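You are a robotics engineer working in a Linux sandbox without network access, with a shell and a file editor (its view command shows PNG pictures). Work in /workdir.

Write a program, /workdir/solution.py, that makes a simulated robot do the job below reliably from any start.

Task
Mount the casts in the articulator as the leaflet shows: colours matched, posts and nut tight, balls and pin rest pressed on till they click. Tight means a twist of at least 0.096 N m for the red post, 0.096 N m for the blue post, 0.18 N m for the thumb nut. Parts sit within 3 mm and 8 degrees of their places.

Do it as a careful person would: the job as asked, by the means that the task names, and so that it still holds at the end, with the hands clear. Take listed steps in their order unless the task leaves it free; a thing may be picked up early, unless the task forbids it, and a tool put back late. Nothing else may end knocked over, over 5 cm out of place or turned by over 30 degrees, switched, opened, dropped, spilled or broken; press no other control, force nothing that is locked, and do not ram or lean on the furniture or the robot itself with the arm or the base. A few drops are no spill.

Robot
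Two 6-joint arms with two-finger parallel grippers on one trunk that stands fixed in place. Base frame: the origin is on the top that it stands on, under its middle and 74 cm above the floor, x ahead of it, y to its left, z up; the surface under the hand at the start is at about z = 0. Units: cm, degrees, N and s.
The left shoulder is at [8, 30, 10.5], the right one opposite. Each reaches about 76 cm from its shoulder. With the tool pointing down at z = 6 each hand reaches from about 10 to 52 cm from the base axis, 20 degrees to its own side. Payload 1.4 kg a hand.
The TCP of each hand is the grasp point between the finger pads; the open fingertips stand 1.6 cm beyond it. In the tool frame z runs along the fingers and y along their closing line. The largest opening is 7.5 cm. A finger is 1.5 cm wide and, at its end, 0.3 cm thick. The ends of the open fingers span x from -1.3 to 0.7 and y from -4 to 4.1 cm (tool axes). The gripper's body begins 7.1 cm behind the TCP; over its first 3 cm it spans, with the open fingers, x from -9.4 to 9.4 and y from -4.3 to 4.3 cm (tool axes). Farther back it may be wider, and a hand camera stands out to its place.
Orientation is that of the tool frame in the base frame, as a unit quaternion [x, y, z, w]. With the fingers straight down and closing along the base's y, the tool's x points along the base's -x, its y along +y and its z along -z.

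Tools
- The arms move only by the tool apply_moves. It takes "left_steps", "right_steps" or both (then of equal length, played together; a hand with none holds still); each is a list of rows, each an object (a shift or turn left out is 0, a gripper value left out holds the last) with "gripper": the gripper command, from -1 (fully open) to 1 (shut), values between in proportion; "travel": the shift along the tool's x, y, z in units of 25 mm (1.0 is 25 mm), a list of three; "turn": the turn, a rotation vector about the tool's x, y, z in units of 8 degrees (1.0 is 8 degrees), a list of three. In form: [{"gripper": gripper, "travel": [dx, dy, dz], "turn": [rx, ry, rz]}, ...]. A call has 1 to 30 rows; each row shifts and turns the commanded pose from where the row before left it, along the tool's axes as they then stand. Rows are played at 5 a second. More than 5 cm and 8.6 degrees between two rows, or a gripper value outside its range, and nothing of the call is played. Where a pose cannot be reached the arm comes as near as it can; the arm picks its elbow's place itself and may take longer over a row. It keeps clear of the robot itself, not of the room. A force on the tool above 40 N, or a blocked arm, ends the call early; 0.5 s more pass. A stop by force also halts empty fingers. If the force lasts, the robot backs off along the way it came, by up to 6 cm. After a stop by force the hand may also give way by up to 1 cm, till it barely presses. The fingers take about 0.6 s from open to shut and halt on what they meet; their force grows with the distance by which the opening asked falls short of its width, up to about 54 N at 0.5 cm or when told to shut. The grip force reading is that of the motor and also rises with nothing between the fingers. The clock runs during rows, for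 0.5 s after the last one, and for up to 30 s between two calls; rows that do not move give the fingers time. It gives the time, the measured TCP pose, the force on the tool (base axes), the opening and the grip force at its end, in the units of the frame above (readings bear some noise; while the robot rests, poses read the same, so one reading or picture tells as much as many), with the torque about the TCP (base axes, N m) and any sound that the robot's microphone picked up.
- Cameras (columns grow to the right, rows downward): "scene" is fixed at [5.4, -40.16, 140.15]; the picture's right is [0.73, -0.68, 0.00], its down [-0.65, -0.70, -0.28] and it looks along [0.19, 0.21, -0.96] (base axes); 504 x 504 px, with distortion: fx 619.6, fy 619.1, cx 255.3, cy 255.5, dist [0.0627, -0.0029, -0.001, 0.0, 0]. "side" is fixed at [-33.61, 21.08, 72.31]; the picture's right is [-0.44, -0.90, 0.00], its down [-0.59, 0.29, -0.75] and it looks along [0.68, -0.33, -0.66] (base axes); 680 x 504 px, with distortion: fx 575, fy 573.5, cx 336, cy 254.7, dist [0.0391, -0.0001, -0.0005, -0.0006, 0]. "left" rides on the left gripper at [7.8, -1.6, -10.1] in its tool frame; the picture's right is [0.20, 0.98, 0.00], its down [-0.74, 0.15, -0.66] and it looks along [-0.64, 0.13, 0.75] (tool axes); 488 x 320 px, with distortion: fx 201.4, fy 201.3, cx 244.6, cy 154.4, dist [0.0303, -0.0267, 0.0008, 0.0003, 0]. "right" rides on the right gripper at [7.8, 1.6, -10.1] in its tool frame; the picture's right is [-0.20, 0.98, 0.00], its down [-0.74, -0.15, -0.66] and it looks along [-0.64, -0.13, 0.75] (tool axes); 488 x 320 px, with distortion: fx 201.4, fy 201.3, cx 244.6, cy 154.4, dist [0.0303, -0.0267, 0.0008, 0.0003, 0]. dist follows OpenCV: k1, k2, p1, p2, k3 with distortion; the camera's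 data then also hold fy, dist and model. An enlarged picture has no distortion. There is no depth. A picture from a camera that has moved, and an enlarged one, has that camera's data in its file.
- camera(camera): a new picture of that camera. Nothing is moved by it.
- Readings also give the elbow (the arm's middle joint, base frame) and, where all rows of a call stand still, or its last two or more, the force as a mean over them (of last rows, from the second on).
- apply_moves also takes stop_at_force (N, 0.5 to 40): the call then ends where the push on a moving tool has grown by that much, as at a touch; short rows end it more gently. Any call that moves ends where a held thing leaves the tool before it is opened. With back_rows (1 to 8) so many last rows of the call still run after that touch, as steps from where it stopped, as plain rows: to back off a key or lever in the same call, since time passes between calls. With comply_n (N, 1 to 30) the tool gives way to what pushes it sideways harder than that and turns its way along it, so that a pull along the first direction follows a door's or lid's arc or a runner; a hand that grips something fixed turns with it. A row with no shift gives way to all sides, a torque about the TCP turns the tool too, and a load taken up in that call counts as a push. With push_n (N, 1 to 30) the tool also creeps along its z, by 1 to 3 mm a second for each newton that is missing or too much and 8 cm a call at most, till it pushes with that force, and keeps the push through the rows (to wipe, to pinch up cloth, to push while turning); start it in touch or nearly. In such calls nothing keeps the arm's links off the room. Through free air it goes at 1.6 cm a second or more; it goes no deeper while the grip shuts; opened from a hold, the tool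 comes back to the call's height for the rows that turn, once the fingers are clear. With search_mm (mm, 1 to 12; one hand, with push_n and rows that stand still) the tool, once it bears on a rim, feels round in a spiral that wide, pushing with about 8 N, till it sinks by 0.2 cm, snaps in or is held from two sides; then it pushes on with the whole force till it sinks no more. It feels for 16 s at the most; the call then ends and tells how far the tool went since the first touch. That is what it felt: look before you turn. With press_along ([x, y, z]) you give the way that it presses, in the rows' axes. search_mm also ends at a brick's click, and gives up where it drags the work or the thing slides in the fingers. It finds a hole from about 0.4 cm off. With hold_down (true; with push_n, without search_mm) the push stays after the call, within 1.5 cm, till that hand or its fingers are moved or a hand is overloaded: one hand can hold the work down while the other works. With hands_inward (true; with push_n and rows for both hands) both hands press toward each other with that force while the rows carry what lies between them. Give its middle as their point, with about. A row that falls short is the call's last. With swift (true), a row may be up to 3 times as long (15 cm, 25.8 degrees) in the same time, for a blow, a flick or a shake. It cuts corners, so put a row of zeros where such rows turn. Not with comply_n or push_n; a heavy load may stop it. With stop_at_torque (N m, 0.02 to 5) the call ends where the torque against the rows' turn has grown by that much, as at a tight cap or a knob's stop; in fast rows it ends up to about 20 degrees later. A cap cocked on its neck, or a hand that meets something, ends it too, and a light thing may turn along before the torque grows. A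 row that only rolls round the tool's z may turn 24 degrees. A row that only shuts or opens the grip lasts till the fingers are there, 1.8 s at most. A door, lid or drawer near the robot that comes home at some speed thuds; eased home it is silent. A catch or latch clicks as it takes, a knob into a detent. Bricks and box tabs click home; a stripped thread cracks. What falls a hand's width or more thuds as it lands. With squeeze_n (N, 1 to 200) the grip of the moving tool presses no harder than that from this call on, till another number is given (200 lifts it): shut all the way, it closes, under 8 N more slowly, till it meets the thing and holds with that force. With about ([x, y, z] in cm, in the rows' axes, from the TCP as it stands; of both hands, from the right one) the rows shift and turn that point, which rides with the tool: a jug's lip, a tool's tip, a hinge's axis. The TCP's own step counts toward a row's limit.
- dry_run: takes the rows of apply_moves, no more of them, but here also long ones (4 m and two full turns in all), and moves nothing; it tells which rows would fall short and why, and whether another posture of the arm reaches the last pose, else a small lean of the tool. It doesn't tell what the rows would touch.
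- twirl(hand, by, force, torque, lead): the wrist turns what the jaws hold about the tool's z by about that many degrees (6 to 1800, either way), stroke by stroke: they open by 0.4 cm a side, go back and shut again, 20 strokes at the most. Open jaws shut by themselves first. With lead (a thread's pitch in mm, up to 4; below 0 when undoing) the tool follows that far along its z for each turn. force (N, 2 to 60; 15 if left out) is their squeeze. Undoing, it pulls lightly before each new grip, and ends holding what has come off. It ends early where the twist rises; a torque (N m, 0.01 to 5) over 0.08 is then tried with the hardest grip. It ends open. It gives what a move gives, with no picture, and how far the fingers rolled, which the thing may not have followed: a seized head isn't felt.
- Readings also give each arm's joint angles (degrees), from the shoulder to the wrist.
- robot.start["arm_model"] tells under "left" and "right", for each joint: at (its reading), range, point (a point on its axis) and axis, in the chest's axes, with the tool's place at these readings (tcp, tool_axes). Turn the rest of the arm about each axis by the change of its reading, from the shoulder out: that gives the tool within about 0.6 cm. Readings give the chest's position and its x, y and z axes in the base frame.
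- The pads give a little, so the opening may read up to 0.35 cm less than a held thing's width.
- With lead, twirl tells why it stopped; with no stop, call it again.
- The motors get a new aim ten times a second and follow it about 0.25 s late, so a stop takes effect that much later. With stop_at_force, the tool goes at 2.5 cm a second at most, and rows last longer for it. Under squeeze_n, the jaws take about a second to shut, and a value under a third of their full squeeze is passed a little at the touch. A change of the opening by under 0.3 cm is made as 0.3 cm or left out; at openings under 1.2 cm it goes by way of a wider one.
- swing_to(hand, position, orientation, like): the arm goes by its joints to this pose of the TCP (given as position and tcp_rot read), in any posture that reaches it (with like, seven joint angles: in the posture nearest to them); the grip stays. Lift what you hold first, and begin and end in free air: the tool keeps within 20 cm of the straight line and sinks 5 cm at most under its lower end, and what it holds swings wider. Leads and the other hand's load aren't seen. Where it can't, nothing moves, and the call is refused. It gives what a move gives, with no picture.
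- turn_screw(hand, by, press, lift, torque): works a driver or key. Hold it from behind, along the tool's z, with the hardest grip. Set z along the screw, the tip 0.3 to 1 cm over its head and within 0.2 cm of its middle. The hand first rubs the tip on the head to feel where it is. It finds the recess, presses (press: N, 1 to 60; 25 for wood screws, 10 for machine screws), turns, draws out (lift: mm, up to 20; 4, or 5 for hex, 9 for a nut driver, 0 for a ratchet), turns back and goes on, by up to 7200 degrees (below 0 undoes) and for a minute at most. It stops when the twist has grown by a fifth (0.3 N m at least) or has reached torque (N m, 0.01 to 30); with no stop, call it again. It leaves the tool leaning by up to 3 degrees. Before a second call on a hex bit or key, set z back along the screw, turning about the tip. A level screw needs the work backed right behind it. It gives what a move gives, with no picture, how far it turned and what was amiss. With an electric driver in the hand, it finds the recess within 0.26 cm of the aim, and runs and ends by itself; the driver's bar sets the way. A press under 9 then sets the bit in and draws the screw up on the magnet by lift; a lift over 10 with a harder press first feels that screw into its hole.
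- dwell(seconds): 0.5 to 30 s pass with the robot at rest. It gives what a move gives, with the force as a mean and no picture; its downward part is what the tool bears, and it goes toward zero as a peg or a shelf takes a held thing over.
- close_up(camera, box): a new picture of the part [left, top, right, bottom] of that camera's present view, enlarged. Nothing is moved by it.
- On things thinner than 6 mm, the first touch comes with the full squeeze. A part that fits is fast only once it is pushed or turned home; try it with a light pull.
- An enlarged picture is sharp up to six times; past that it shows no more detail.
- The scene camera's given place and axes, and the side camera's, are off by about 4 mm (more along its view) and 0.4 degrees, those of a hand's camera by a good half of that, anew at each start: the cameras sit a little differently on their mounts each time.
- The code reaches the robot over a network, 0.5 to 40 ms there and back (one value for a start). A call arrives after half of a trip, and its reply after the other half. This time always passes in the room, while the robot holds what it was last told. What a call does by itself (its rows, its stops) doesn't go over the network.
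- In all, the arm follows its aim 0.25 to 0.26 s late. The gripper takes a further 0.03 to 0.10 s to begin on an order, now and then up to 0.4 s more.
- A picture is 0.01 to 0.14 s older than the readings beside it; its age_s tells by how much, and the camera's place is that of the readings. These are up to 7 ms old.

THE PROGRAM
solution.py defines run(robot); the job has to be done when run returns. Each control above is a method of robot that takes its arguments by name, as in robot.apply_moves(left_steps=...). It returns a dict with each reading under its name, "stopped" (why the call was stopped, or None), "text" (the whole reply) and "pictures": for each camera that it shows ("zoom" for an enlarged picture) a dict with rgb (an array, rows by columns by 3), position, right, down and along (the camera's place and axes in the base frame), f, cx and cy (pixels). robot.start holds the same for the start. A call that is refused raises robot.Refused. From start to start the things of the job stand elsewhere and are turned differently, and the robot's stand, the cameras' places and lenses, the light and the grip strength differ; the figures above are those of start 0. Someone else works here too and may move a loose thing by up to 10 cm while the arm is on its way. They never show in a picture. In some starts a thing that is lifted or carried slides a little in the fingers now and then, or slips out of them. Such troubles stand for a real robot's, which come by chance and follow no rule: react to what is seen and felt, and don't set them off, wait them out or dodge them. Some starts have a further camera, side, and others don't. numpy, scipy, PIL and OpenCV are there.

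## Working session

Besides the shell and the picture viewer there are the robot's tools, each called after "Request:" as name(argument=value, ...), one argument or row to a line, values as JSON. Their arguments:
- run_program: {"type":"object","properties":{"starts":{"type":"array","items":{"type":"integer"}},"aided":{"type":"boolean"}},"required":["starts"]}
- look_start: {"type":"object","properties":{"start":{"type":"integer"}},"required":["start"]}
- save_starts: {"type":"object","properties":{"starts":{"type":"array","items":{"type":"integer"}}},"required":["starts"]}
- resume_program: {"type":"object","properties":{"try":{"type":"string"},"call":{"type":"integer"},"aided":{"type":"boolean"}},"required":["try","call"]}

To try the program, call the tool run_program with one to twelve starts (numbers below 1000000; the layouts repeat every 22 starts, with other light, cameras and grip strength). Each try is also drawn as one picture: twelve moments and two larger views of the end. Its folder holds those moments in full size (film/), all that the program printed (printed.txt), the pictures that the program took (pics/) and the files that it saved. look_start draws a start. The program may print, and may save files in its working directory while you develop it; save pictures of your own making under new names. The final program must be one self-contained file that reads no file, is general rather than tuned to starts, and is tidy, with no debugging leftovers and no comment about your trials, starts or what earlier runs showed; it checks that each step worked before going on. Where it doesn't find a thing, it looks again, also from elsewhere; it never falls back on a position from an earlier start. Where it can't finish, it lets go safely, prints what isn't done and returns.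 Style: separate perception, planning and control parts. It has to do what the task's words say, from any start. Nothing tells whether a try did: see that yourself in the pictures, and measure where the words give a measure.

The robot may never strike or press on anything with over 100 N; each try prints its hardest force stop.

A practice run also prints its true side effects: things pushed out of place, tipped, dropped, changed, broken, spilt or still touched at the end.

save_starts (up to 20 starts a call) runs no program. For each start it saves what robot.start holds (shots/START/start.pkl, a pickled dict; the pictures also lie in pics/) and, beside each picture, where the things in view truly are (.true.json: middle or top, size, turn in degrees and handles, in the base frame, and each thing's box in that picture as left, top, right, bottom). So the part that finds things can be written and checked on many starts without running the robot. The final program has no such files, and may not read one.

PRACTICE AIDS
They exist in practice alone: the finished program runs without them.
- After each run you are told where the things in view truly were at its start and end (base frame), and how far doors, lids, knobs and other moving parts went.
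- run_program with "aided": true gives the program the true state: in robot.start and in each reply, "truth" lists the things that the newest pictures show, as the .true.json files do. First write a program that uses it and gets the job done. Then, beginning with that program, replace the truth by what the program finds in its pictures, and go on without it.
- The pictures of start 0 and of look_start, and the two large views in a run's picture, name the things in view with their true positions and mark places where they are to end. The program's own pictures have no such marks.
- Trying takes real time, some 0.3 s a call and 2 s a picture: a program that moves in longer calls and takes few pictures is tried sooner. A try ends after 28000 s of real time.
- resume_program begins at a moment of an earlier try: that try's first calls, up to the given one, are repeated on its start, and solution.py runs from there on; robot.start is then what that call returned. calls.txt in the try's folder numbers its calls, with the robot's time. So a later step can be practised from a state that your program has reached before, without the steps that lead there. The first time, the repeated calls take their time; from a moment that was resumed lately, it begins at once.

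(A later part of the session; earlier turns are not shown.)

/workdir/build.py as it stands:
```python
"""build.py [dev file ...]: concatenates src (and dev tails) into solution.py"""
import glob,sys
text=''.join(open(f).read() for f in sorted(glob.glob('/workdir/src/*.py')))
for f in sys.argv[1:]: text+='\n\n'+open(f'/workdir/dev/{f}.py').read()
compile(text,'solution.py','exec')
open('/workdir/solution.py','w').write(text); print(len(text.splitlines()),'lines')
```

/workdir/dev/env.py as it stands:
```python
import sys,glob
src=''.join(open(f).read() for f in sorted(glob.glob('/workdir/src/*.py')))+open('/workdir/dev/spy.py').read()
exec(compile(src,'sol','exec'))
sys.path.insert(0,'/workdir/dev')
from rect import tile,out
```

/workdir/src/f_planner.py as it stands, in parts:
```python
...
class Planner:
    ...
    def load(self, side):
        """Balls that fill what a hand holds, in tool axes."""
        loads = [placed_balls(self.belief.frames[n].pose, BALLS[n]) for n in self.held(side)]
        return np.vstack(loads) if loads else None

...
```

```bash
cd /workdir && sed -n 1,275p src/h_skills.py
```

```text
# ======================================================================================
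# Control: taking, placing, screwing and pressing
# ======================================================================================

PITCH, HARDEST = 0.1, 200
WRIST_FRICTION = 0.08
STACK = "lower cast", "wax bite", "upper cast", "orange plate"
LOOKOUT_SPOTS = np.array([(20, 8), (38, 10), (30, 32), (8, 10), (55, 15), (55, 40), (25, 52), (-2, 14)], float)
TIP = (0, 0, 1.55)
PECKS = 16


class Hunt:
    """Where a part goes on, counted from where it seems to; each miss makes a spot less likely."""
    SPOTS = level(grid_of([(-0.45, -0.45), (0.46, 0.46)], 0.03), 0)

    def __init__(self):
        self.odds = self.near(np.zeros(3), 0.12)

    def near(self, spots, width=0.06):
        return np.exp(-(norm(self.SPOTS - spots) / width) ** 2 / 2)

    def best(self):
        return self.SPOTS[(self.near(self.SPOTS[:, None]) @ self.odds).argmax()]

    def missed(self, spot):
        self.odds *= 1 - 0.9 * self.near(spot)


class Bench:
    """The robot at its table, with the skills that the job is made of."""

    def __init__(self, robot):
        self.belief = Belief()
        for side in SIDES:
            chain = Chain(robot.start["arm_model"][side], np.array(robot.start["chest position"]))
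            self.belief.add_hand(side, chain, robot.start)
        self.eyes = Eyes(robot, self.belief)
        self.finder = Finder(self.belief, self.eyes)
        self.planner = Planner(self.belief, self.eyes)
        self.arms = {side: Arm(robot, side, self.belief, self.eyes) for side in SIDES}
        self.calibrated, self.turned, self.leg, self.base_slid = set(), {}, None, False

    def go(self, arm, joints, opening=None):
        if joints is None:
            raise Trouble(f"the {arm.side} arm does not reach there")
        arm.travel(self.planner.route(arm.side, joints, max(arm.opening, opening or 0)), opening)
        for name in self.planner.held(arm.side):
            self.loosen_in_hand(name, (0.02, 0.005, 0.02), (0.1, 0.5, 0.1))

    def go_over(self, arm, T, height, opening=None):
        """Go to well over a pose, and at least to a little over this height above it."""
        self.go(arm, self.planner.over(arm.side, T, height + np.array([2.5, 1.5, 0.8]), opening or arm.opening), opening)

    def park(self, arm, posture):
        if norm(arm.hand.joints - posture) > 5 * DEG:
            self.go(arm, posture)

    def use(self, side):
        """Get one arm ready for work: the other one out of its way, and its own errors measured."""
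        arm = self.arms[side]
        self.park(self.arms[SIDES[side == "left"]], self.planner.parking)
        self.planner.working = side
        if side not in self.calibrated and self.belief.known(["base"]):
            self.calibrate(arm)
        return arm

    def calibrate(self, arm):
        for roll in (0, 60, -60):
            joints = self.planner.viewpoint(arm.side, point(self.belief.pose("base"), SHAPES["base"].centre), roll)
            if joints is not None:
                self.go(arm, joints, FULL_OPENING)
                self.eyes.see_fingers(arm.side)
                if not self.eyes.look(arm.side, ["base"])["base"].good and not roll:
                    raise Unseen("base")
        self.calibrated.add(arm.side)

    def lookouts(self):
        """Move the arms from one posture to the next; yields the camera that each one gives a new view."""
        yield "scene"
        if self.planner.working:
            yield self.planner.working
        for swings in ((0, 0), (-30, -30), (45, -30), (-30, 45)):
            for swing, side in sorted(zip(swings, SIDES)):
                with contextlib.suppress(Trouble):
                    self.park(self.arms[side], PARKINGS[0] + np.eye(6)[0] * swing * DEG)
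            yield "scene"
        for side in SIDES:
            for x, y in LOOKOUT_SPOTS * (1, 1 if side == "left" else -1):
                with contextlib.suppress(Trouble):
                    self.go(self.use(side), self.planner.viewpoint(side, np.array([x, y, 0.0]), 0, 18))
                    yield side

    def find(self, names):
        """Search for things till all are found but for mere scenery."""
        for name in names:
            self.belief.lose(name)
        for camera in self.lookouts():
            names = self.finder.search(camera, names)
            if not set(names) - set(SCENERY[1:]):
                return
        if set(names) - set(SCENERY):
            raise Trouble(f"not found: {', '.join(names)}")

    def loosen_in_hand(self, name, shift, turn):
        """Allow for a slide of a held part, given along the tool's axes."""
        back = adjoint(inverse(self.belief.frames[name].pose))
        self.belief.loosen(name, back @ spread(shift, turn) @ back.T)

    def sight(self, arm, name):
        """Look at a part that is to be taken; where it does not plainly match, search the hand's whole view for it."""
        fit, T = self.eyes.look(arm.side, [name])[name], self.belief.pose(name)
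        if fit.match < SURE_MATCH and self.belief.frames[name].parent is None:
            if self.finder.search(arm.side, [name]):
                self.rest_on_table(name, T, T)
                fit = self.eyes.look(arm.side, [name])[name]
            elif min(norm(self.belief.pose(name)[:3, 3] - T[:3, 3]) + 5 * gap(self.belief.pose(name), T @ turn)[1] for turn in alike(name, T)) > 2:
                raise Trouble(f"the {name} lies otherwise than was thought")
            else:
                return
        if not fit.good:
            raise Unseen(name)

    def reach_for(self, arm, name, grip, lift):
        """Bring the open fingers around a part, looking at it on the way."""
        def aim(height=0.0):
            return shifted(grip.on(self.belief.pose(name)), height * Z)

        over = self.corners(name)[:, 2].max() - carry(aim(), PAD)[:, 2].min()
        above = self.planner.eased(arm.side, aim(over + 2.5))
        aside = None if above is None else self.planner.aside(arm.side, above, grip.opening)
        if aside is not None:
            self.go(arm, aside, grip.opening)
            self.eyes.look(arm.side, [name])
        self.go_over(arm, aim(), over, grip.opening)
        self.sight(arm, name)
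        arm.glide(aim(max(min(lift, over + 0.4), 0.6)), 1.5)
        self.eyes.look(arm.side, [name])
        arm.settle(aim(), within=(0.12, 0.1))
        self.eyes.look(arm.side, [name])
        arm.settle(aim(), within=(0.15, 0.12))

    def take(self, arm, step, grip):
        name = step.name
        lift = step.lift if self.belief.frames[name].parent else 1.5
        if self.belief.frames[name].parent == "base":
            lift = step.entry + 0.7
        self.reach_for(arm, name, grip, lift)
        arm.fingers(0, squeeze_n=step.squeeze)
        if grip.skew:
            arm.call("dwell", seconds=0.5)
        if abs(arm.opening - grip.width) > 0.65:
            raise Trouble(f"the fingers missed the {name}")
        self.belief.hang(name, arm.side)
        self.loosen_in_hand(name, (0.04, 0.15, 0.03), (1.5, 0.7, 3.0))
        if grip.skew:
            self.belief.put(name, arm.side, inverse(grip.pose), spread(0.1, abs(grip.skew) / DEG / 3))
        arm.glide(shifted(arm.pose, lift * Z))
        self.eyes.look(arm.side, [name])
        if arm.opening < grip.width - 0.7:
            raise Trouble(f"the {name} slid out of the fingers")

    def tool_for(self, name, T):
        """Where the hand has to be for the part that it holds to be at T."""
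        return T @ inverse(self.belief.frames[name].pose)

    def watch(self, arm, name, onto, wide=False):
        """Look at a held part and at what it goes onto."""
        foot = self.belief.pose(name)[:3, 3]
        around = foot + level(circle(10.0 if wide else 3.0), -min(foot[2], 5.0 if wide else 1.5))
        return self.eyes.look(arm.side, [name, *onto], np.vstack([self.corners(name), around]))

    def watch_base(self, arm, step):
        """Take a wide look at a held part over its seat, and make sure that the articulator is still there."""
        fits = self.watch(arm, step.name, step.onto, wide=True)
        in_view = [fits[name] for name in self.finder.family("base") if name in fits and fits[name].length > 5]
        if in_view and not any(fit.good for fit in in_view):
            raise Unseen("base")

    def corners(self, name):
        return carry(self.belief.pose(name), SHAPES[name].corners)

    def hold_at(self, arm, name, T, within=0.06, tries=3):
        arm.settle(self.tool_for(name, T), self.belief.frames[name].pose[:3, 3], (within, 0.15), tries)

    def line_up(self, arm, name, onto, goal, height):
        """Hold a part that high over its goal, till the cameras agree."""
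        for attempt in range(4):
            self.hold_at(arm, name, shifted(goal(), height * Z))
            self.watch(arm, name, onto)
            if attempt == 0:
                self.eyes.look("scene", [name, *onto], np.vstack([self.corners(name), self.corners("base")]))
            miss = step_of(inverse(goal()) @ self.belief.pose(name))
            if norm(miss[:2]) < 0.08 and norm(miss[3:]) < 1.2 * DEG:
                return

    def height(self, name, goal):
        return self.belief.pose(name)[2, 3] - goal()[2, 3]

    def sink(self, arm, step, goal, aside):
        """Lower a part under a light push till it stops; returns its height then."""
        name, stalls = step.name, 0
        height = self.height(name, goal)
        while height > step.rest + 0.1:
            inside = height < step.entry - 0.3
            here = (self.belief.pose(name)[:3, 3] - goal()[:3, 3]) * (1, 1, 0)
            stride = (0.5 if stalls else 1.5) if inside else max(height - step.entry, 0) + 0.5
            target = (here / 2 if inside else aside) + max(height - stride, step.rest - 0.3) * Z
            arm.glide(self.tool_for(name, shifted(goal(), target)), 0.3, learn=False)
            self.loosen_in_hand(name, 0.02, 0.5)
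            self.watch(arm, name, step.onto)
            before, height = height, self.height(name, goal)
            stalls = stalls + 1 if height > before - 0.1 else 0
            held_up = height > target[2] + 0.3 and abs(height - step.entry) < 0.2
            if held_up or stalls > (2 if inside and height > step.rest + step.falls else 0):
                break
        return height

    def lower(self, arm, step, goal):
        """Line a held part up over its goal and lower it; where it lands on a rim, try around that spot."""
        name = step.name
        self.go_over(arm, self.tool_for(name, goal()), step.entry)
        self.watch_base(arm, step)
        arm.glide(self.tool_for(name, shifted(goal(), (step.entry + 0.7) * Z)))
        self.watch_base(arm, step)
        hunt = Hunt()
        for _ in range(PECKS):
            aside = hunt.best()
            self.line_up(arm, name, step.onto, lambda: shifted(goal(), aside), step.entry + 0.3)
            height = self.sink(arm, step, goal, aside)
            if height < step.rest + step.falls:
                return
            hunt.missed((self.belief.pose(name)[:3, 3] - goal()[:3, 3]) * (1, 1, 0))
            if abs(height - step.entry) < 0.3:
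                self.correct_height(name, "base", step.entry - 0.05 - height)
            arm.glide(shifted(arm.pose, (step.entry + 0.4 - height) * Z), learn=False)
        raise Trouble(f"the {name} does not go on")

    def set_down(self, arm, name, T):
        """Stand or lay a held part on the table."""
        self.go_over(arm, self.tool_for(name, T), 0)
        self.watch(arm, name, ())
        self.hold_at(arm, name, shifted(T, 0.8 * Z), 0.2, 2)
        for depth in (0.1, 0.45, 0.8, 1.15):
            before = arm.pose[2, 3]
            arm.glide(self.tool_for(name, shifted(T, -depth * Z)), 0.3, learn=False)
            if depth > 0.1 and arm.pose[2, 3] > before - 0.18:
                break
        self.correct_height(name, None, -self.height(name, lambda: T))

    def correct_height(self, name, support, by):
        """Take in that a held part, which bears on something, is so much higher than was believed."""
        T, slope = self.belief.relative(name, support)[0], np.r_[self.belief.pose(name)[2, :3], 0, 0, 0]
        self.belief.absorb([(name, support, shifted(T, by * Z), np.outer(slope, slope) / 0.1 ** 2, np.zeros(6))])

    def let_go(self, arm, name, grip, parent, T):
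        """Open the fingers, so that the part comes to rest at the height and the lean of the pose T."""
        belief = self.belief
        arm.fingers(grip.opening)
        belief.hang(name, parent)
        fall = max(belief.pose(name)[2, 3] - T[2, 3], 0)
        belief.frames[name].pose = shifted(belief.frames[name].pose, -fall * Z)
        belief.loosen(name, spread((0.1, 0.1, 0.06 + fall / 2), (1.5, 1.5, 2.0 * (name not in ROUND_PARTS))))
        self.rise_off(arm, name)

    def rise_off(self, arm, name):
        self.rise(arm, self.corners(name)[:, 2].max() - carry(arm.pose, PAD)[:, 2].min() + 1.0)

    def rise(self, arm, height):
        joints = self.planner.eased(arm.side, shifted(arm.pose, height * Z))
        arm.glide(shifted(arm.pose, height * Z) if joints is None else arm.hand.true_pose(joints))

    def seat(self, step):
        """Where a part belongs: on what it goes onto, as that truly stands."""
        base, under = self.belief.pose("base"), step.onto[0]
```

```bash
cd /workdir && sed -n 275,520p src/h_skills.py; cat dev/x4.py dev/t33.py dev/t20.py dev/t22.py
```

```text
        base, under = self.belief.pose("base"), step.onto[0]
        foot = np.add(step.seat, step.entry * Z)
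        astray = point(self.belief.pose(under) @ inverse(SEATS[under]), foot) - point(base, foot)
        if under in ROUND_PARTS:
            astray = point(self.belief.pose(under), (0, 0, foot[2] - SEATS[under][2, 3])) - point(base, foot)
        return shifted(base @ SEATS[step.name], astray * (1, 1, 0))

    def rest_on_table(self, name, T, like):
        """Believe a part to be about at T, with the height and the lean of the pose like."""
        T = pose((*T[:2, 3], like[2, 3]), rot(yaw_of(T @ inverse(like)) * Z) @ like[:3, :3])
        self.belief.put(name, None, T, spread(0.01, 0.1))
        self.belief.stir(name, 0.3, 3)

    def leave(self, name, leg):
        """Put a held part down on the table."""
        arm = self.use(leg.side)
        self.set_down(arm, name, leg.goal)
        self.let_go(arm, name, leg.grip, None, leg.goal)
        self.rest_on_table(name, self.belief.pose(name), leg.goal)
        self.eyes.look(arm.side, [name])

    def slide_base(self, leg):
        arm = self.use(leg.side)
        self.reach_for(arm, "base", leg.grip, 1.5)
        arm.fingers(0, squeeze_n=40)
        self.belief.hang("base", arm.side)
        self.base_slid = True
        try:
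            arm.settle(self.tool_for("base", shifted(leg.goal, 0.1 * Z)), within=(0.4, 0.4), tries=2, pace=0.5)
        finally:
            self.let_go(arm, "base", leg.grip, None, leg.goal)
            self.rest_on_table("base", self.belief.pose("base"), leg.goal)
            self.eyes.look(arm.side, ["base"])

    def fetch(self, step):
        """Get a part into a grip in which it can go to its seat."""
        for _ in range(4):
            self.leg = leg = self.planner.next_leg(step, self.seat(step))
            self.take(self.use(leg.side), step, leg.grip)
            if leg.last:
                return
            self.leave(step.name, leg)
        raise Trouble(f"no good grip on the {step.name}")

    def place(self, step):
        """Put the held part on its seat, and make sure that it is there."""
        name, arm = step.name, self.use(self.leg.side)
        turn = flat_pose(0, 0, yaw_of(inverse(self.seat(step)) @ self.leg.goal))
        if name not in ROUND_PARTS:
            turn = min(alike(name, np.eye(4)), key=lambda one: gap(one, turn)[1])
        self.lower(arm, step, lambda: self.seat(step) @ turn)
        self.let_go(arm, name, self.leg.grip, "base", shifted(self.seat(step), step.rest * Z))
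        self.check_seated(arm, step)

    def astray(self, step):
        """How far a part is off its seat: sideways, in height and by its turn."""
        T = inverse(self.seat(step)) @ self.belief.pose(step.name)
        turns = [flat_pose(0, 0, yaw_of(T))] if step.name in ROUND_PARTS else alike(step.name, T)
        return norm(T[:2, 3]), T[2, 3], min(gap(T, turn)[1] for turn in turns)

    def views_of(self, arm, name):
        """Yields cameras that see a thing, the hand's from one side after the other."""
        yield arm.side
        yield "scene"
        for roll in (0, 60, -60):
            joints = self.planner.viewpoint(arm.side, point(self.belief.pose(name), SHAPES[name].centre), roll)
            if joints is not None:
                self.go(arm, joints)
                yield arm.side

    def check_seated(self, arm, step):
        name, match = step.name, 0
        for camera in self.views_of(arm, name):
            fit = self.eyes.look(camera, [name, *step.onto], self.corners(name))[name]
            match = max(match, fit.match * (fit.length > 1))
            if fit.good:
                break
        if match < 0.33:
            raise Unseen(name)
        aside, height, turn = self.astray(step)
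        if aside > 0.4 or height > step.rest + 0.4 or turn > 8 * DEG:
            raise Trouble(f"the {name} does not sit right")
        self.bed_in(step, step.rest)

    def bed_in(self, step, height):
        """Take in that a part stands upright over its seat, at this height."""
        T = shifted(self.seat(step), height * Z)
        T = T @ flat_pose(0, 0, yaw_of(inverse(T) @ self.belief.pose(step.name)))
        self.belief.insist(step.name, "base", inverse(self.belief.pose("base")) @ T, 0.08, (0.7, 0.7, 90))

    def press(self, step):
        """Press a part down with the fingertips, harder and harder till it clicks."""
        name = step.name
        way = self.planner.somehow(lambda: self.planner.approach(name, PRESSES[name]))
        if way is None:
            raise Trouble(f"no hand can press the {name}")
        side, grip = way
        arm = self.use(side)

        def aim(height):
            return shifted(self.belief.pose(name) @ grip.pose, height * Z)

        self.go_over(arm, aim(0), 0, grip.opening)
        self.eyes.look(side, [name, *step.onto], self.corners(name))
        for height in (0.5, 0.3):
            arm.settle(aim(height), TIP, (0.1, 0.15), 3)
            self.eyes.look(side, [name, *step.onto], self.corners(name))
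        with contextlib.suppress(Trouble):
            for force in range(0, 37, 4):
                arm.bear_down(aim(-0.2), TIP, force)
                if arm.reading.get("heard"):
                    break
        clicked = arm.reading.get("heard")
        arm.regain_aim()
        self.rise(arm, 2.5)
        if not clicked:
            raise Trouble(f"the {name} did not click")
        self.belief.loosen(name, spread((0, 0, 0.3), 0))
        self.bed_in(step, 0)


class Screwing:
    """One hand at work on a part that sits on its thread. Angles count clockwise."""

    def __init__(self, bench, step):
        self.bench, self.belief, self.step, self.name = bench, bench.belief, step, step.name
        way = bench.planner.somehow(lambda: bench.planner.sweep(self.name, self.thread(), SCREW_GRIPS[self.name]))
        if way is None:
            raise Trouble(f"no hand can turn the {self.name}")
        side, self.grip, self.reach = way
        self.arm, self.friction = bench.use(side), WRIST_FRICTION
        bench.turned.setdefault(self.name, 0.0)

    @property
    def to_go(self):
        return self.step.turns * TURN - self.bench.turned[self.name]

    def thread(self):
        """The pose of the part, with the base's axes."""
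        return pose(self.belief.pose(self.name)[:3, 3], self.belief.pose("base")[:3, :3])

    def come(self):
        grip = replace(self.grip, pose=inverse(self.belief.pose(self.name)) @ self.thread() @ self.grip.pose)
        self.bench.reach_for(self.arm, self.name, grip, 0.6)

    def clamp(self, squeeze):
        self.arm.fingers(0, squeeze_n=squeeze)
        if abs(self.arm.opening - self.grip.width) > 0.6:
            raise Unseen(self.name)

    def turn(self, start, end, sunk=-0.02, push=0.0):
        if start != end:
            angles = np.linspace(start, end, int(abs(end - start) / (8 * DEG)) + 2)
            spiral = pose(np.outer(angles * PITCH / TURN + sunk, -Z), rot(np.outer(angles, -Z)))
            self.arm.trace(self.thread() @ spiral @ self.grip.pose, push)

    def stroke(self, start, end, squeeze=HARDEST, push=0.0):
        """Grip at one angle, turn to another, let go and return; gives the twist met."""
        bench, arm, step = self.bench, self.arm, self.step
        self.turn(0, start)
        self.clamp(squeeze)
        self.turn(start, end, 0.08 * (end > start), push)
        twist = arm.twist
        bench.turned[self.name] += end - start
        arm.fingers(self.grip.opening)
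        self.turn(end, 0)
        self.belief.loosen(self.name, spread((0.02, 0.02, 0.08), (0.2, 0.2, 0)))
        self.belief.stir("base", 0.05, 0.5)
        bench.watch(arm, self.name, step.onto)
        bench.bed_in(step, step.rest * max(self.to_go / (step.turns * TURN), 0))
        arm.settle(self.thread() @ self.grip.pose, within=(0.15, 0.15), tries=2)
        return twist

    def run_down(self):
        """Turn the part to just short of its seat, and learn what twist the wrist reads by its own friction."""
        angle = self.to_go - 0.25 * TURN
        count = int(np.ceil(angle / self.reach))
        self.friction = np.median([self.stroke(0, angle / count, 20) for _ in range(count)] or [self.friction])

    def tighten(self, push=0.0):
        """Turn with the hardest grip till the twist has risen enough twice."""
        tight = 0
        while tight < 2 and self.to_go > -3 * TURN:
            twist = self.stroke(0, min(self.reach, max(self.to_go + 45 * DEG, 50 * DEG)), push=push)
            tight += twist - self.friction > self.step.twist
        self.bench.turned[self.name] = self.step.turns * TURN
        if not tight:
            raise Trouble(f"the {self.name} does not get tight")

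    def run(self):
        self.come()
        self.run_down()
        self.tighten()
        self.bench.rise_off(self.arm, self.name)


class StackScrewing(Screwing):
    """Screws the nut on, which drags the loose stack of casts round with it and shifts it in its play."""

    def stack_yaw(self):
        for name in STACK:
            self.belief.stir(name, 0.1, 5)
        names = ["upper cast", "upper arm", self.name]
        for camera in (self.arm.side, "scene"):
            if self.bench.eyes.look(camera, names, self.bench.corners("upper cast"))["upper cast"].good:
                break
        return yaw_of(self.belief.relative("upper cast", "base")[0])

    def tighten(self, push=14.0):
        """Turning the nut back drags the stack back, and a push holds it there while the nut is turned home."""
        yaw = self.stack_yaw()
        for _ in range(3):
            for _ in range(5):
                if yaw > 0:
                    break
                self.stroke(min(45 * DEG - 6 * yaw, self.reach), 0, push=-2.0)
                yaw = self.stack_yaw()
            super().tighten(push * (yaw < 4 * DEG))
            yaw = self.stack_yaw()
            if abs(yaw) < 4.5 * DEG:
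                return
            self.stroke(min(90 * DEG, self.reach), 0)
            yaw = self.stack_yaw()
        super().tighten(push)

    def off_centre(self):
        names = ["upper arm", "beam", "base", self.name]
        for name in (*STACK, "upper arm", self.name):
            self.belief.stir(name, 0.15, 1)
        for camera in self.bench.views_of(self.arm, self.name):
            self.bench.eyes.look(camera, names)
        return (self.belief.pose("upper arm") - self.belief.pose("base") @ SEATS["upper arm"])[:3, 3] * (1, 1, 0)

    def run(self):
        super().run()
        for _ in range(3):
            off = self.off_centre()
            if norm(off) < 0.12:
                return
            self.come()
            self.clamp(20)
            self.arm.settle(shifted(self.arm.pose, -off), within=(0.05, 0.2), tries=3)
            self.arm.fingers(self.grip.opening)
            self.bench.rise_off(self.arm, self.name)
import re
def run(robot):
    J=Bench(robot); rnd=np.random.default_rng(start_number()); out=[]; t0=time.time()
    for A in J.arms.values(): A.fingers(3.0)
    while time.time()-t0<100:
        side=SIDES[rnd.integers(2)]; A=J.arms[side]; ch=A.chain; mast=rnd.random()<.35
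        centre=np.zeros(3) if mast else ch.foot
        for _ in range(500):
            a=rnd.uniform(-np.pi,np.pi) if mast else rnd.uniform(-2.1,1.2)*np.sign(ch.foot[1])
            out_=np.array([np.cos(a),np.sin(a),0])
            B=centre+out_*rnd.uniform(3,14 if mast else 13)+Z*(rnd.uniform(1,7) if rnd.random()<.5 else rnd.uniform(1,24))
            tilt=abs(rnd.normal(0,30))*DEG; d=rnd.uniform(0,TURN)
            R=rot(tilt*np.array([np.cos(d),np.sin(d),0]))@rot(rnd.uniform(0,TURN)*Z)@DOWN
            way=unit(out_+rnd.normal(0,.5,3)+Z*rnd.uniform(-.1,.6))
            P=pose(B+np.linspace(17,0,20)[:,None]*way,R)
            q,sl=ch.solve(P)
            if sl[:12].min()>1*DEG and np.abs(np.diff(q[:12],axis=0)).max()<.3 and P[0,2,3]>1 and tilt<1.3: break
        else: continue
        aims=np.concatenate([A.aim[None],ch.forward(np.linspace(A.hand.joints,q[0],11)[1:-1]),P])
        rows=[{"travel": (s[:3] / 2.5).tolist(), "turn": (s[3:] / (8 * DEG)).tolist()} for s in step_of(inverse(aims[:-1])@aims[1:])]
        try: r=robot.dry_run(**{side+'_steps':rows})
        except robot.Refused as e: continue
        out.append((side,mast,P,r['text']))
    pickle.dump((robot.start['arm_model'],robot.start['chest position'],out),open('self.pkl','wb'))
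from t22 import *
for run,k,name in (('036_start0',3,'blue ball'),('036_start11',13,'thumb nut')):
    job=load_cp(run,k); J=job.bench; b=J.belief; T=b.pose(name)
    print(run,name,T[:3,3],T[:3,2],'truth',Spy.truth[name]['centre'],{s:(h.values[:3],h.chain.foot) for s,h in b.hands.items()})
    print({n:b.pose(n)[:2,3].round() for n in SHAPES if norm(b.pose(n)[:2,3]-T[:2,3])<18})
    why(J,name,T,GRIPS[name]+OFF_CENTRE_GRIPS.get(name,[]),top=3)
    if k==3:
        G=[replace(g,pose=turned(T@tn@g.pose,rot(sk*DEG*Z),(T@tn@g.pose)[:3,3])) for g in GRIPS[name]+OFF_CENTRE_GRIPS.get(name,[]) for tn in alike(name,T) for sk in (-30,-20,20,30)]
        why(J,'base',np.eye(4),G,top=3)
    else: why(J,name,T,GRIPS[name],PARKINGS[2],2)
from feas import *
def why(J,name,T,grips,parking=PARKINGS[0],top=4):
    P=J.planner; P.parking=parking
    for side in SIDES:
        G=[(g,tn) for g in grips for tn in alike(name,T)]; tools=np.array([T@tn@g.pose for g,tn in G]); h=J.belief.hands[side]
        q,sl=h.joints_for(tools); op=grips[0].opening
        gd=P.guards[side].clearance(q,op); cl=P.room(side,{name:T},True).clearance(arm_balls(h,side,q,op),.45)
        sc=np.minimum(np.minimum(gd-.5,cl),sl/DEG/5)
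        for k in np.argsort(-sc)[:top]: print(side,'guard %.2f room %.2f slack %.1f'%(gd[k],cl[k],sl[k]/DEG),(q[k]/DEG).round(),tools[k][:3,2])
if __name__=='__main__':
    J=J0(11); print({n:J.belief.pose(n)[:2,3].round() for n in SHAPES if norm(J.belief.pose(n)[:2,3]-(12,-22))<20})
    why(J,'thumb nut',J.belief.pose('thumb nut'),GRIPS['thumb nut'])
    why(J,'thumb nut',J.belief.pose('thumb nut'),GRIPS['thumb nut'],PARKINGS[2],2)
from t20 import *
class NoRobot: start=None
def load_cp(run,k): return restore(None,f'/workdir/runs/{run}/cp_{k}.pkl')
if __name__=='__main__':
    job=load_cp('035_start4',11); J=job.bench; b=J.belief
    for n in ('upper arm','leaflet'): T=b.pose(n); print(n,T[:3,3],yaw_of(T)/DEG)
    print([ (t['name'],t['centre'],t['yaw'],t['size']) for t in Spy.truth.values() if t['name']=='leaflet'])
    why(J,'upper arm',b.pose('upper arm'),GRIPS['upper arm']+OFF_CENTRE_GRIPS['upper arm'])
    s=STEPS[11]; print('seat'); why(J,'upper arm',J.seat(s),GRIPS['upper arm'])
    for side in SIDES: print(side,J.planner.grip_costs(side,'upper arm',GRIPS['upper arm'],J.seat(s),s.entry+.7)[0])
```

```bash
cd /workdir && python3 build.py spy tr && cd dev && timeout 300 python3 t33.py; cat feas.py; cat selfdata.py | head -40
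```

```text
2998 lines
036_start0 blue ball [13.21 22.63  1.24] [-0.23  0.93 -0.29] truth [12.9, 23.7, 0.9] {'left': (array([ 0.38, -0.16, -0.04]), array([ 5.99, 30.  ,  0.  ])), 'right': (array([ 0.41, -0.23, -0.1 ]), array([  5.99, -30.  ,   0.  ]))}
{'blue ball': array([13., 23.]), 'upper arm': array([25., 14.])}
left guard -0.36 room 0.17 slack 17.8 [  0. -41. 157.  58.  73.  14.] [ 0.07 -0.28 -0.96]
left guard -0.63 room 0.19 slack 21.1 [ -2. -26. 154.  58.  71.  10.] [-0.1  -0.32 -0.94]
left guard -0.91 room -1.36 slack 24.8 [ -1.  13. 141.  63.  68.  -1.] [-0.57 -0.37 -0.73]
right guard 0.58 room -4.67 slack 44.2 [ 80.  47.  62.  44.  79. -23.] [-0.11  0.46 -0.88]
right guard 0.58 room -5.46 slack 33.1 [ 81.  53.  49.  55.  81. -23.] [-0.09  0.38 -0.92]
right guard 0.00 room -3.04 slack -35.7 [ 79.  44.  70.  53.  84. 154.] [-0.05  0.22 -0.97]
left guard 0.26 room 0.07 slack 21.5 [-22.  -9. 154.  58.  65.  12.] [-0.18 -0.53 -0.83]
left guard 0.07 room 0.06 slack 20.6 [-14. -20. 154.  58.  67.  14.] [-0.13 -0.42 -0.9 ]
left guard -0.32 room 0.08 slack 24.3 [-15.  -5. 151.  59.  66.   9.] [-0.27 -0.49 -0.83]
right guard 0.58 room -2.60 slack -12.7 [ 73.  42.  81.  38.  68. 131.] [-0.26  0.39 -0.88]
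right guard 0.72 room -3.07 slack -0.7 [ 71.  47.  71.  47.  65. 119.] [-0.33  0.34 -0.88]
right guard 0.61 room -3.55 slack -12.5 [ 74.  43.  75.  45.  72. 131.] [-0.22  0.32 -0.92]
036_start11 thumb nut [ 12.   -21.88  -0.  ] [-0.  0.  1.] truth [11.8, -21.8, 0.8] {'left': (array([ 0.71,  0.42, -0.07]), array([ 6., 30.,  0.])), 'right': (array([ 0.17, -0.13, -0.11]), array([  6., -30.,   0.]))}
{'thumb nut': array([ 12., -22.])}
left guard -0.28 room -0.78 slack 47.3 [ 74.  40.  83.  26.  49. -51.] [-0.54 -0.54 -0.64]
left guard 0.14 room -0.82 slack 37.0 [ 73.  50.  63.  51.  43. -72.] [-0.66 -0.38 -0.64]
left guard -0.61 room -1.01 slack 57.4 [ 76.  34.  95.   9.  59. -33.] [-0.38 -0.66 -0.64]
right guard 0.40 room 0.61 slack 27.3 [ 32. -18. 147.  61.  83.  30.] [-0.17 -0.   -0.98]
right guard 0.39 room 0.61 slack 25.3 [ 27.  -6. 143.  63.  79.  24.] [-0.34 -0.   -0.94]
right guard 0.38 room 0.63 slack 25.8 [ 42. -27. 149.  58.  88.  25.] [ 0. -0. -1.]
left guard 0.14 room -0.23 slack 37.0 [ 73.  50.  63.  51.  43. -72.] [-0.66 -0.38 -0.64]
left guard -0.28 room -0.78 slack 47.3 [ 74.  40.  83.  26.  49. -51.] [-0.54 -0.54 -0.64]
right guard 0.40 room 0.61 slack 27.3 [ 32. -18. 147.  61.  83.  30.] [-0.17 -0.   -0.98]
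right guard 0.39 room 0.61 slack 25.3 [ 27.  -6. 143.  63.  79.  24.] [-0.34 -0.   -0.94]
from env import *
SEED=int(os.environ.get('SEED',0)); MIRROR=bool(os.environ.get('MIRROR'))
class R0:
    def __init__(s,n): s.start=pickle.load(open(f'/workdir/shots/{n}/start.pkl','rb'))
class J0:
    def __init__(s,n,mirror=False):
        Spy.truth={}; r=R0(n); s.belief=b=Belief(); st=r.start
        for k in SIDES: b.add_hand(k,Chain(st['arm_model'][k],np.array(st['chest position'])),st)
        s.eyes=Eyes(r,b); s.finder=Finder(b,s.eyes); s.planner=Planner(b,s.eyes); seed_from_truth(s,n)
        if SEED:
            rng=np.random.default_rng(SEED*100+n)
            for h in b.hands.values(): h.values[:11]=rng.normal(size=11)*np.r_[.7,.5,.25,np.array([.4,.4,.3,.2,.2,2.2,2.2,3.2])*DEG]
        if mirror:
            for k,f in b.frames.items():
                if k in SHAPES and f.parent is None and f.pose[2,3]>-100:
                    c=point(f.pose,SHAPES[k].centre); ax=f.pose[:3,2] if lies(f.pose) and k!='leaflet' else f.pose[:3,0 if k in ('board','red post','blue post') else 1]
                    f.pose=shifted(turned(f.pose,rot(-2*np.arctan2(ax[1],ax[0])*Z),c),-2*c[1]*Y)
LAY=[0,1,2,3,4,5,50,51]+list(range(8,22))
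if __name__=='__main__':
  for n in ([int(a) for a in sys.argv[1:]] or LAY):
    J=J0(n,MIRROR); b=J.belief; row=[]; t=time.time(); l=J.planner.room_for_posts()
    if l: row.append(f'SLIDE {l.side[0]}{l.cost:.0f}'); b.put('base',None,l.goal,spread(.1,1))
    B=b.pose('base')
    for s in STEPS:
        G=B@pose(s.seat)
        row.append(''.join(w[0] for w in s.name.split())+':')
        for k in range(4):
            try: l=J.planner.next_leg(s,G)
            except Trouble: row[-1]+='---- '+str(b.pose(s.name)[:2,3].round()); break
            row[-1]+=f'{l.side[0]}{l.cost:.0f}'+('(skew%.0f)'%(l.grip.skew/DEG) if l.grip.skew else '')+('(P%.0f)'%(J.planner.parking[0]/DEG) if J.planner.parking[0]<-.3 else '')+'!'*CAUTIONS.index(J.planner.caution)+'+'*(not l.last)
            J.planner.working=l.side
            if l.last: break
            b.put(s.name,None,l.goal,spread(.1,1))
        b.put(s.name,'base',pose(s.seat),spread(.1,1))
        if s.turns:
            w=J.planner.somehow(lambda:J.planner.sweep(s.name,shifted(G,s.rest*Z),SCREW_GRIPS[s.name])); row[-1]+='/SWEEP----' if w is None else '/%s%.0f'%(w[0][0],w[2]/DEG)
        if s.pressed and J.planner.somehow(lambda:J.planner.approach(s.name,PRESSES[s.name])) is None: row[-1]+='/PRESS----'
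    print(n,B[:2,3].round(),round(yaw_of(B)/DEG),' '.join(row),'%.0fs'%(time.time()-t),flush=True)
from env import *
import re,collections
def load(run='033'):
    hits=[];free=[];C=collections.Counter()
    for f in sorted(glob.glob(f'/workdir/runs/{run}*/self.pkl')):
        model,chest,out=pickle.load(open(f,'rb')); chains={s:Chain(model[s],np.array(chest)) for s in SIDES}
        for side,mast,P,text in out:
            m=re.search(r'\(row (\d+): (.*?); short by ([\d.]+) cm and ([\d.]+) deg',text); ch=chains[side]
            if not m: C['free',mast]+=1; free+=[(side,ch,mast,T) for T in P[::3]]; continue
            k=int(m[1])-10; C[m[2][:40],mast,k>0]+=1
            if k<=0: continue
            step=P[1,:3,3]-P[0,:3,3]; T=shifted(P[k],-unit(step)*float(m[3]))
            if 'body' in m[2] and float(m[4])<2 and float(m[3])<2: hits.append((side,ch,mast,T,float(m[3]),float(m[4]),unit(step)))
            free+=[(side,ch,mast,T) for T in P[:max(k-1,0)][::-3]]
    return hits,free,C
if __name__=='__main__':
    hits,free,C=load(); print(len(hits),len(free)); [print(k,v) for k,v in sorted(C.items(),key=lambda x:-x[1])]
    print(np.percentile([h[4] for h in hits],[0,10,50,90,100]))
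```

View /workdir/start0/pics/000_scene.png

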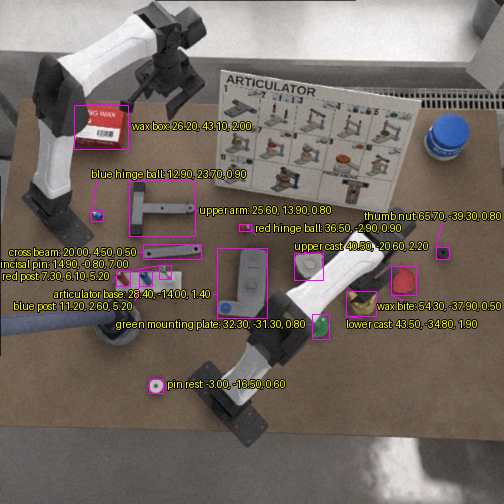

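```bash
cd /workdir/dev && python3 -c "
import pickle,glob
f=sorted(glob.glob('/workdir/runs/033*/self.pkl')); print(f)
m,c,out=pickle.load(open(f[0],'rb')); print(len(out))
for o in out[:7]: print(o[3][:900]); print('--')
"; cat env.py; cat tr.py
```

```text
['/workdir/runs/033_start0/self.pkl', '/workdir/runs/033_start9/self.pkl']
1931
right hand would fall short: row 13, 14, 15, 16, 17, 18, 19, 20, 21, 22, 23, 24, 25, 26, 27, 28, 29 (row 13: the arm would meet the robot's body; short by 0.6 cm and 0.0 degrees; no clear posture reaches the last pose from here)
--
right hand would fall short: row 25, 26, 27, 28, 29 (row 25: the arm would meet the robot's body; short by 0.7 cm and 0.0 degrees; no clear posture reaches the last pose from here)
--
right hand would fall short: row 24, 25, 26, 27, 28, 29 (row 24: the arm would meet the robot's body; short by 0.9 cm and 0.0 degrees; no clear posture reaches the last pose from here; it does with the tool turned by [-1.0, 24.0, 17.0] degrees about the base axes)
--
right hand would fall short: row 24, 25, 26, 27, 28, 29 (row 24: the arm would meet the robot's body; short by 0.5 cm and 0.0 degrees; no clear posture reaches the last pose from here; it does with the tool turned by [-12.0, 8.0, -5.0] degrees about the base axes)
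--
right hand would fall short: row 25, 26, 27, 28, 29 (row 25: the arm would meet the robot's body; short by 0.9 cm and 0.0 degrees; no clear posture reaches the last pose from here)
--
right hand would fall short: row 7, 8, 9, 10, 11, 12, 13, 14, 15, 16, 17, 18, 19, 20, 21, 22, 23, 24, 25, 26, 27, 28, 29 (row 7: the arm would meet the robot's body; short by 2.6 cm and 9.0 degrees; no clear posture reaches the last pose from here)
--
left hand would fall short: row 27, 28, 29 (row 27: the arm would meet the robot's body; short by 0.8 cm and 0.0 degrees; no clear posture reaches the last pose from here)
--
import sys,glob
src=''.join(open(f).read() for f in sorted(glob.glob('/workdir/src/*.py')))+open('/workdir/dev/spy.py').read()
exec(compile(src,'sol','exec'))
sys.path.insert(0,'/workdir/dev')
from rect import tile,out
import traceback
DEPTH=[0]
def brief(v):
    if isinstance(v,(Arm,)): return v.side
    if isinstance(v,Step): return v.name
    if isinstance(v,Grip): return 'grip(tilt %.0f%s)'%(np.arccos(-v.pose[2,2].clip(-1,1))/DEG*np.sign(v.pose[2,0]+1e-9),' skew %.0f'%(v.skew/DEG) if v.skew else '')
    if isinstance(v,Leg): return f'leg({v.side} {brief(v.grip)} {v.goal[:3,3]} c{v.cost:.1f} {"last" if v.last else "relay"})'
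    if isinstance(v,(float,np.floating)): return '%.2f'%v
    if isinstance(v,(list,tuple)): return '['+', '.join(map(brief,v))+']'
    if isinstance(v,(str,int,bool,Trouble)) or v is None: return str(v)
    return '.'
def traced(cls,name,after=None,quiet=False):
    f=getattr(cls,name)
    def g(self,*a,**k):
        if not quiet: log('|'*DEPTH[0]+name,*map(brief,a))
        DEPTH[0]+=1
        try: r=f(self,*a,**k)
        except Trouble as e:
            if not hasattr(e,'told'): e.told=1; log('|'*DEPTH[0]+'TROUBLE in',name,':',e,'@',[x.name for x in traceback.extract_tb(e.__traceback__) if x.name!='g'])
            raise
        finally: DEPTH[0]-=1
        if after:
            try: after(self,r,*a,**k)
            except KeyError: pass
        return r
    setattr(cls,name,g)
def seat_err(J,name):
    t=Spy.truth[name]; B=truth_pose('base'); B[2,3]=0; s=[s for s in STEPS if s.name==name][0]
    c=point(inverse(B),t['centre']); T=J.belief.relative(name,'base')[0]
    log(f"   = {name}: true xy {c[:2]-s.seat[:2]-SHAPES[name].centre[:2]} z {t['foot_top_z']} yaw {wrap((t['yaw']-Spy.truth['base']['yaw'])*DEG)/DEG:.0f} tilt {t['tilt']} | belief {T[:3,3]-s.seat} yaw {yaw_of(T)/DEG:.1f} tilt {np.arccos(min(1,T[2,2]))/DEG:.1f}")
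def _glide(arm,r,T,*a,**k):
    if k.get('learn')==False: log('   glide: miss',arm.pose[:3,3]-T[:3,3],'F',arm.force,*[(Spy.truth[n]['foot_top_z'][0],Spy.truth[n]['tilt']) for n in SHAPES if n in Spy.truth and arm.belief.root(n)==arm.side])
traced(Arm,'glide',_glide,True)
traced(Arm,'fingers',lambda arm,r,*a,**k:log('   fingers',arm.opening,r[arm.side+'_gripper_force'],k),True)
traced(Planner,'next_leg',lambda s,r,*a:log('   plan',brief(r),s.parking[0]/DEG),True); traced(Planner,'sweep',lambda s,r,*a:log('   sweep',brief(r)),True)
traced(Bench,'place',lambda J,r,step:step.name=='thumb nut' and log('PLACED nut'),True)
traced(Bench,'calibrate',lambda J,r,arm:log('   cal',arm.hand.values[:3],arm.hand.values[3:11]/DEG,'mount',J.belief.frames[arm.side+' camera'].pose[:3,3]))
traced(Bench,'reach_for',lambda J,r,arm,name,grip,lift:errs(J,name),True)
traced(Bench,'take',lambda J,r,arm,step,grip:log('   in hand',step_of(J.belief.frames[step.name].pose@grip.pose)/U6))
traced(Bench,'line_up',lambda J,r,arm,name,onto,goal,h:seat_err(J,name),True)
traced(Bench,'lower',lambda J,r,arm,step,goal:seat_err(J,step.name))
traced(Bench,'set_down',lambda J,r,arm,name,T:errs(J,name)); traced(Bench,'leave',lambda J,r,name,leg:errs(J,name),True)
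traced(Bench,'sink',lambda J,r,arm,step,g,aside:log('   sank to %.2f'%r,aside,*([Spy.truth[step.name]['foot_top_z'][0],Spy.truth[step.name]['tilt']] if step.name in Spy.truth else [])),True)
traced(Bench,'astray',lambda J,r,step:log('   astray %.2f %.2f %.1f'%(r[0],r[1],r[2]/DEG)),True)
def _tyaw(): return '%.0f'%(wrap((Spy.truth['upper cast']['yaw']-Spy.truth['base']['yaw'])*DEG)/DEG)
traced(Screwing,'stroke',lambda S,r,a,b,sq=200,push=0:log(f'   stroke {(b-a)/DEG:.0f} sq {sq} push {push} Tz {r:.3f} togo {S.to_go/TURN:.2f}',Spy.truth.get(S.name,{}).get('foot_top_z'),*([_tyaw()] if S.name=='thumb nut' else [])),True)
traced(StackScrewing,'stack_yaw',lambda S,r:log('   stack yaw %.1f true'%(r/DEG),_tyaw()),True)
traced(StackScrewing,'off_centre',lambda S,r:[log('   off centre',S.belief.pose('base')[:3,:3].T@r)]+[seat_err(S.bench,n) for n in ('upper arm','orange plate')],True)
traced(Bench,'press',lambda J,r,step:seat_err(J,step.name)); traced(Arm,'bear_down',lambda arm,r,T,at,f:log('   bear',f,point(arm.pose,at)-point(T,at),arm.force),True); traced(Screwing,'run',lambda S,r:seat_err(S.bench,S.name))
traced(Bench,'slide_base',lambda J,r,leg:errs(J,'base')); traced(Bench,'find'); traced(Bench,'sight',None,True); traced(Bench,'check_seated',None,True)
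traced(Finder,'search',lambda s,r,camera,names:log('   search',camera,len(names),'lost',r),True)
traced(Finder,'gone',lambda s,r,names:r and log('   gone',r),True)
traced(Job,'recover'); traced(Job,'attempt',None,True)
def look_at(J,tag):
    p=J.eyes.picture('scene',carry(J.belief.pose('base'),np.array([[-8,-9,0],[8,9,14],[8,-9,0],[-8,9,14.]])),1); cv2.imwrite(f'scene_{tag}.png',p.rgb[:,:,::-1].astype(np.uint8))
def _done(job,r,step):
    checkpoint(job,STEPS.index(step)+1); log('DONE',step.name,'cpu %.0f'%time.process_time(),time.strftime('%H:%M')); seat_err(job.bench,step.name)
traced(Job,'do',_done); traced(Job,'survey',lambda job,r:checkpoint(job,0))
def _sur(b,r,name,*a):
    if r>SURPRISING: log('     surprise',name,'%.0f'%r)
traced(Belief,'surprise',_sur,True)
_run=run
def run(robot):
    try: _run(Spy(robot)); log('END')
    except Exception: log('CRASH',traceback.format_exc()); raise
def go_on(robot,path,upto=99):
    job=restore(Spy(robot),path)
    try:
        for step in STEPS[len(job.done):upto]: job.do(step)
    except Trouble as e: log('STOPPED',e)
    except Exception: log('CRASH',traceback.format_exc()); raise
    job.withdraw(); log('END')
```

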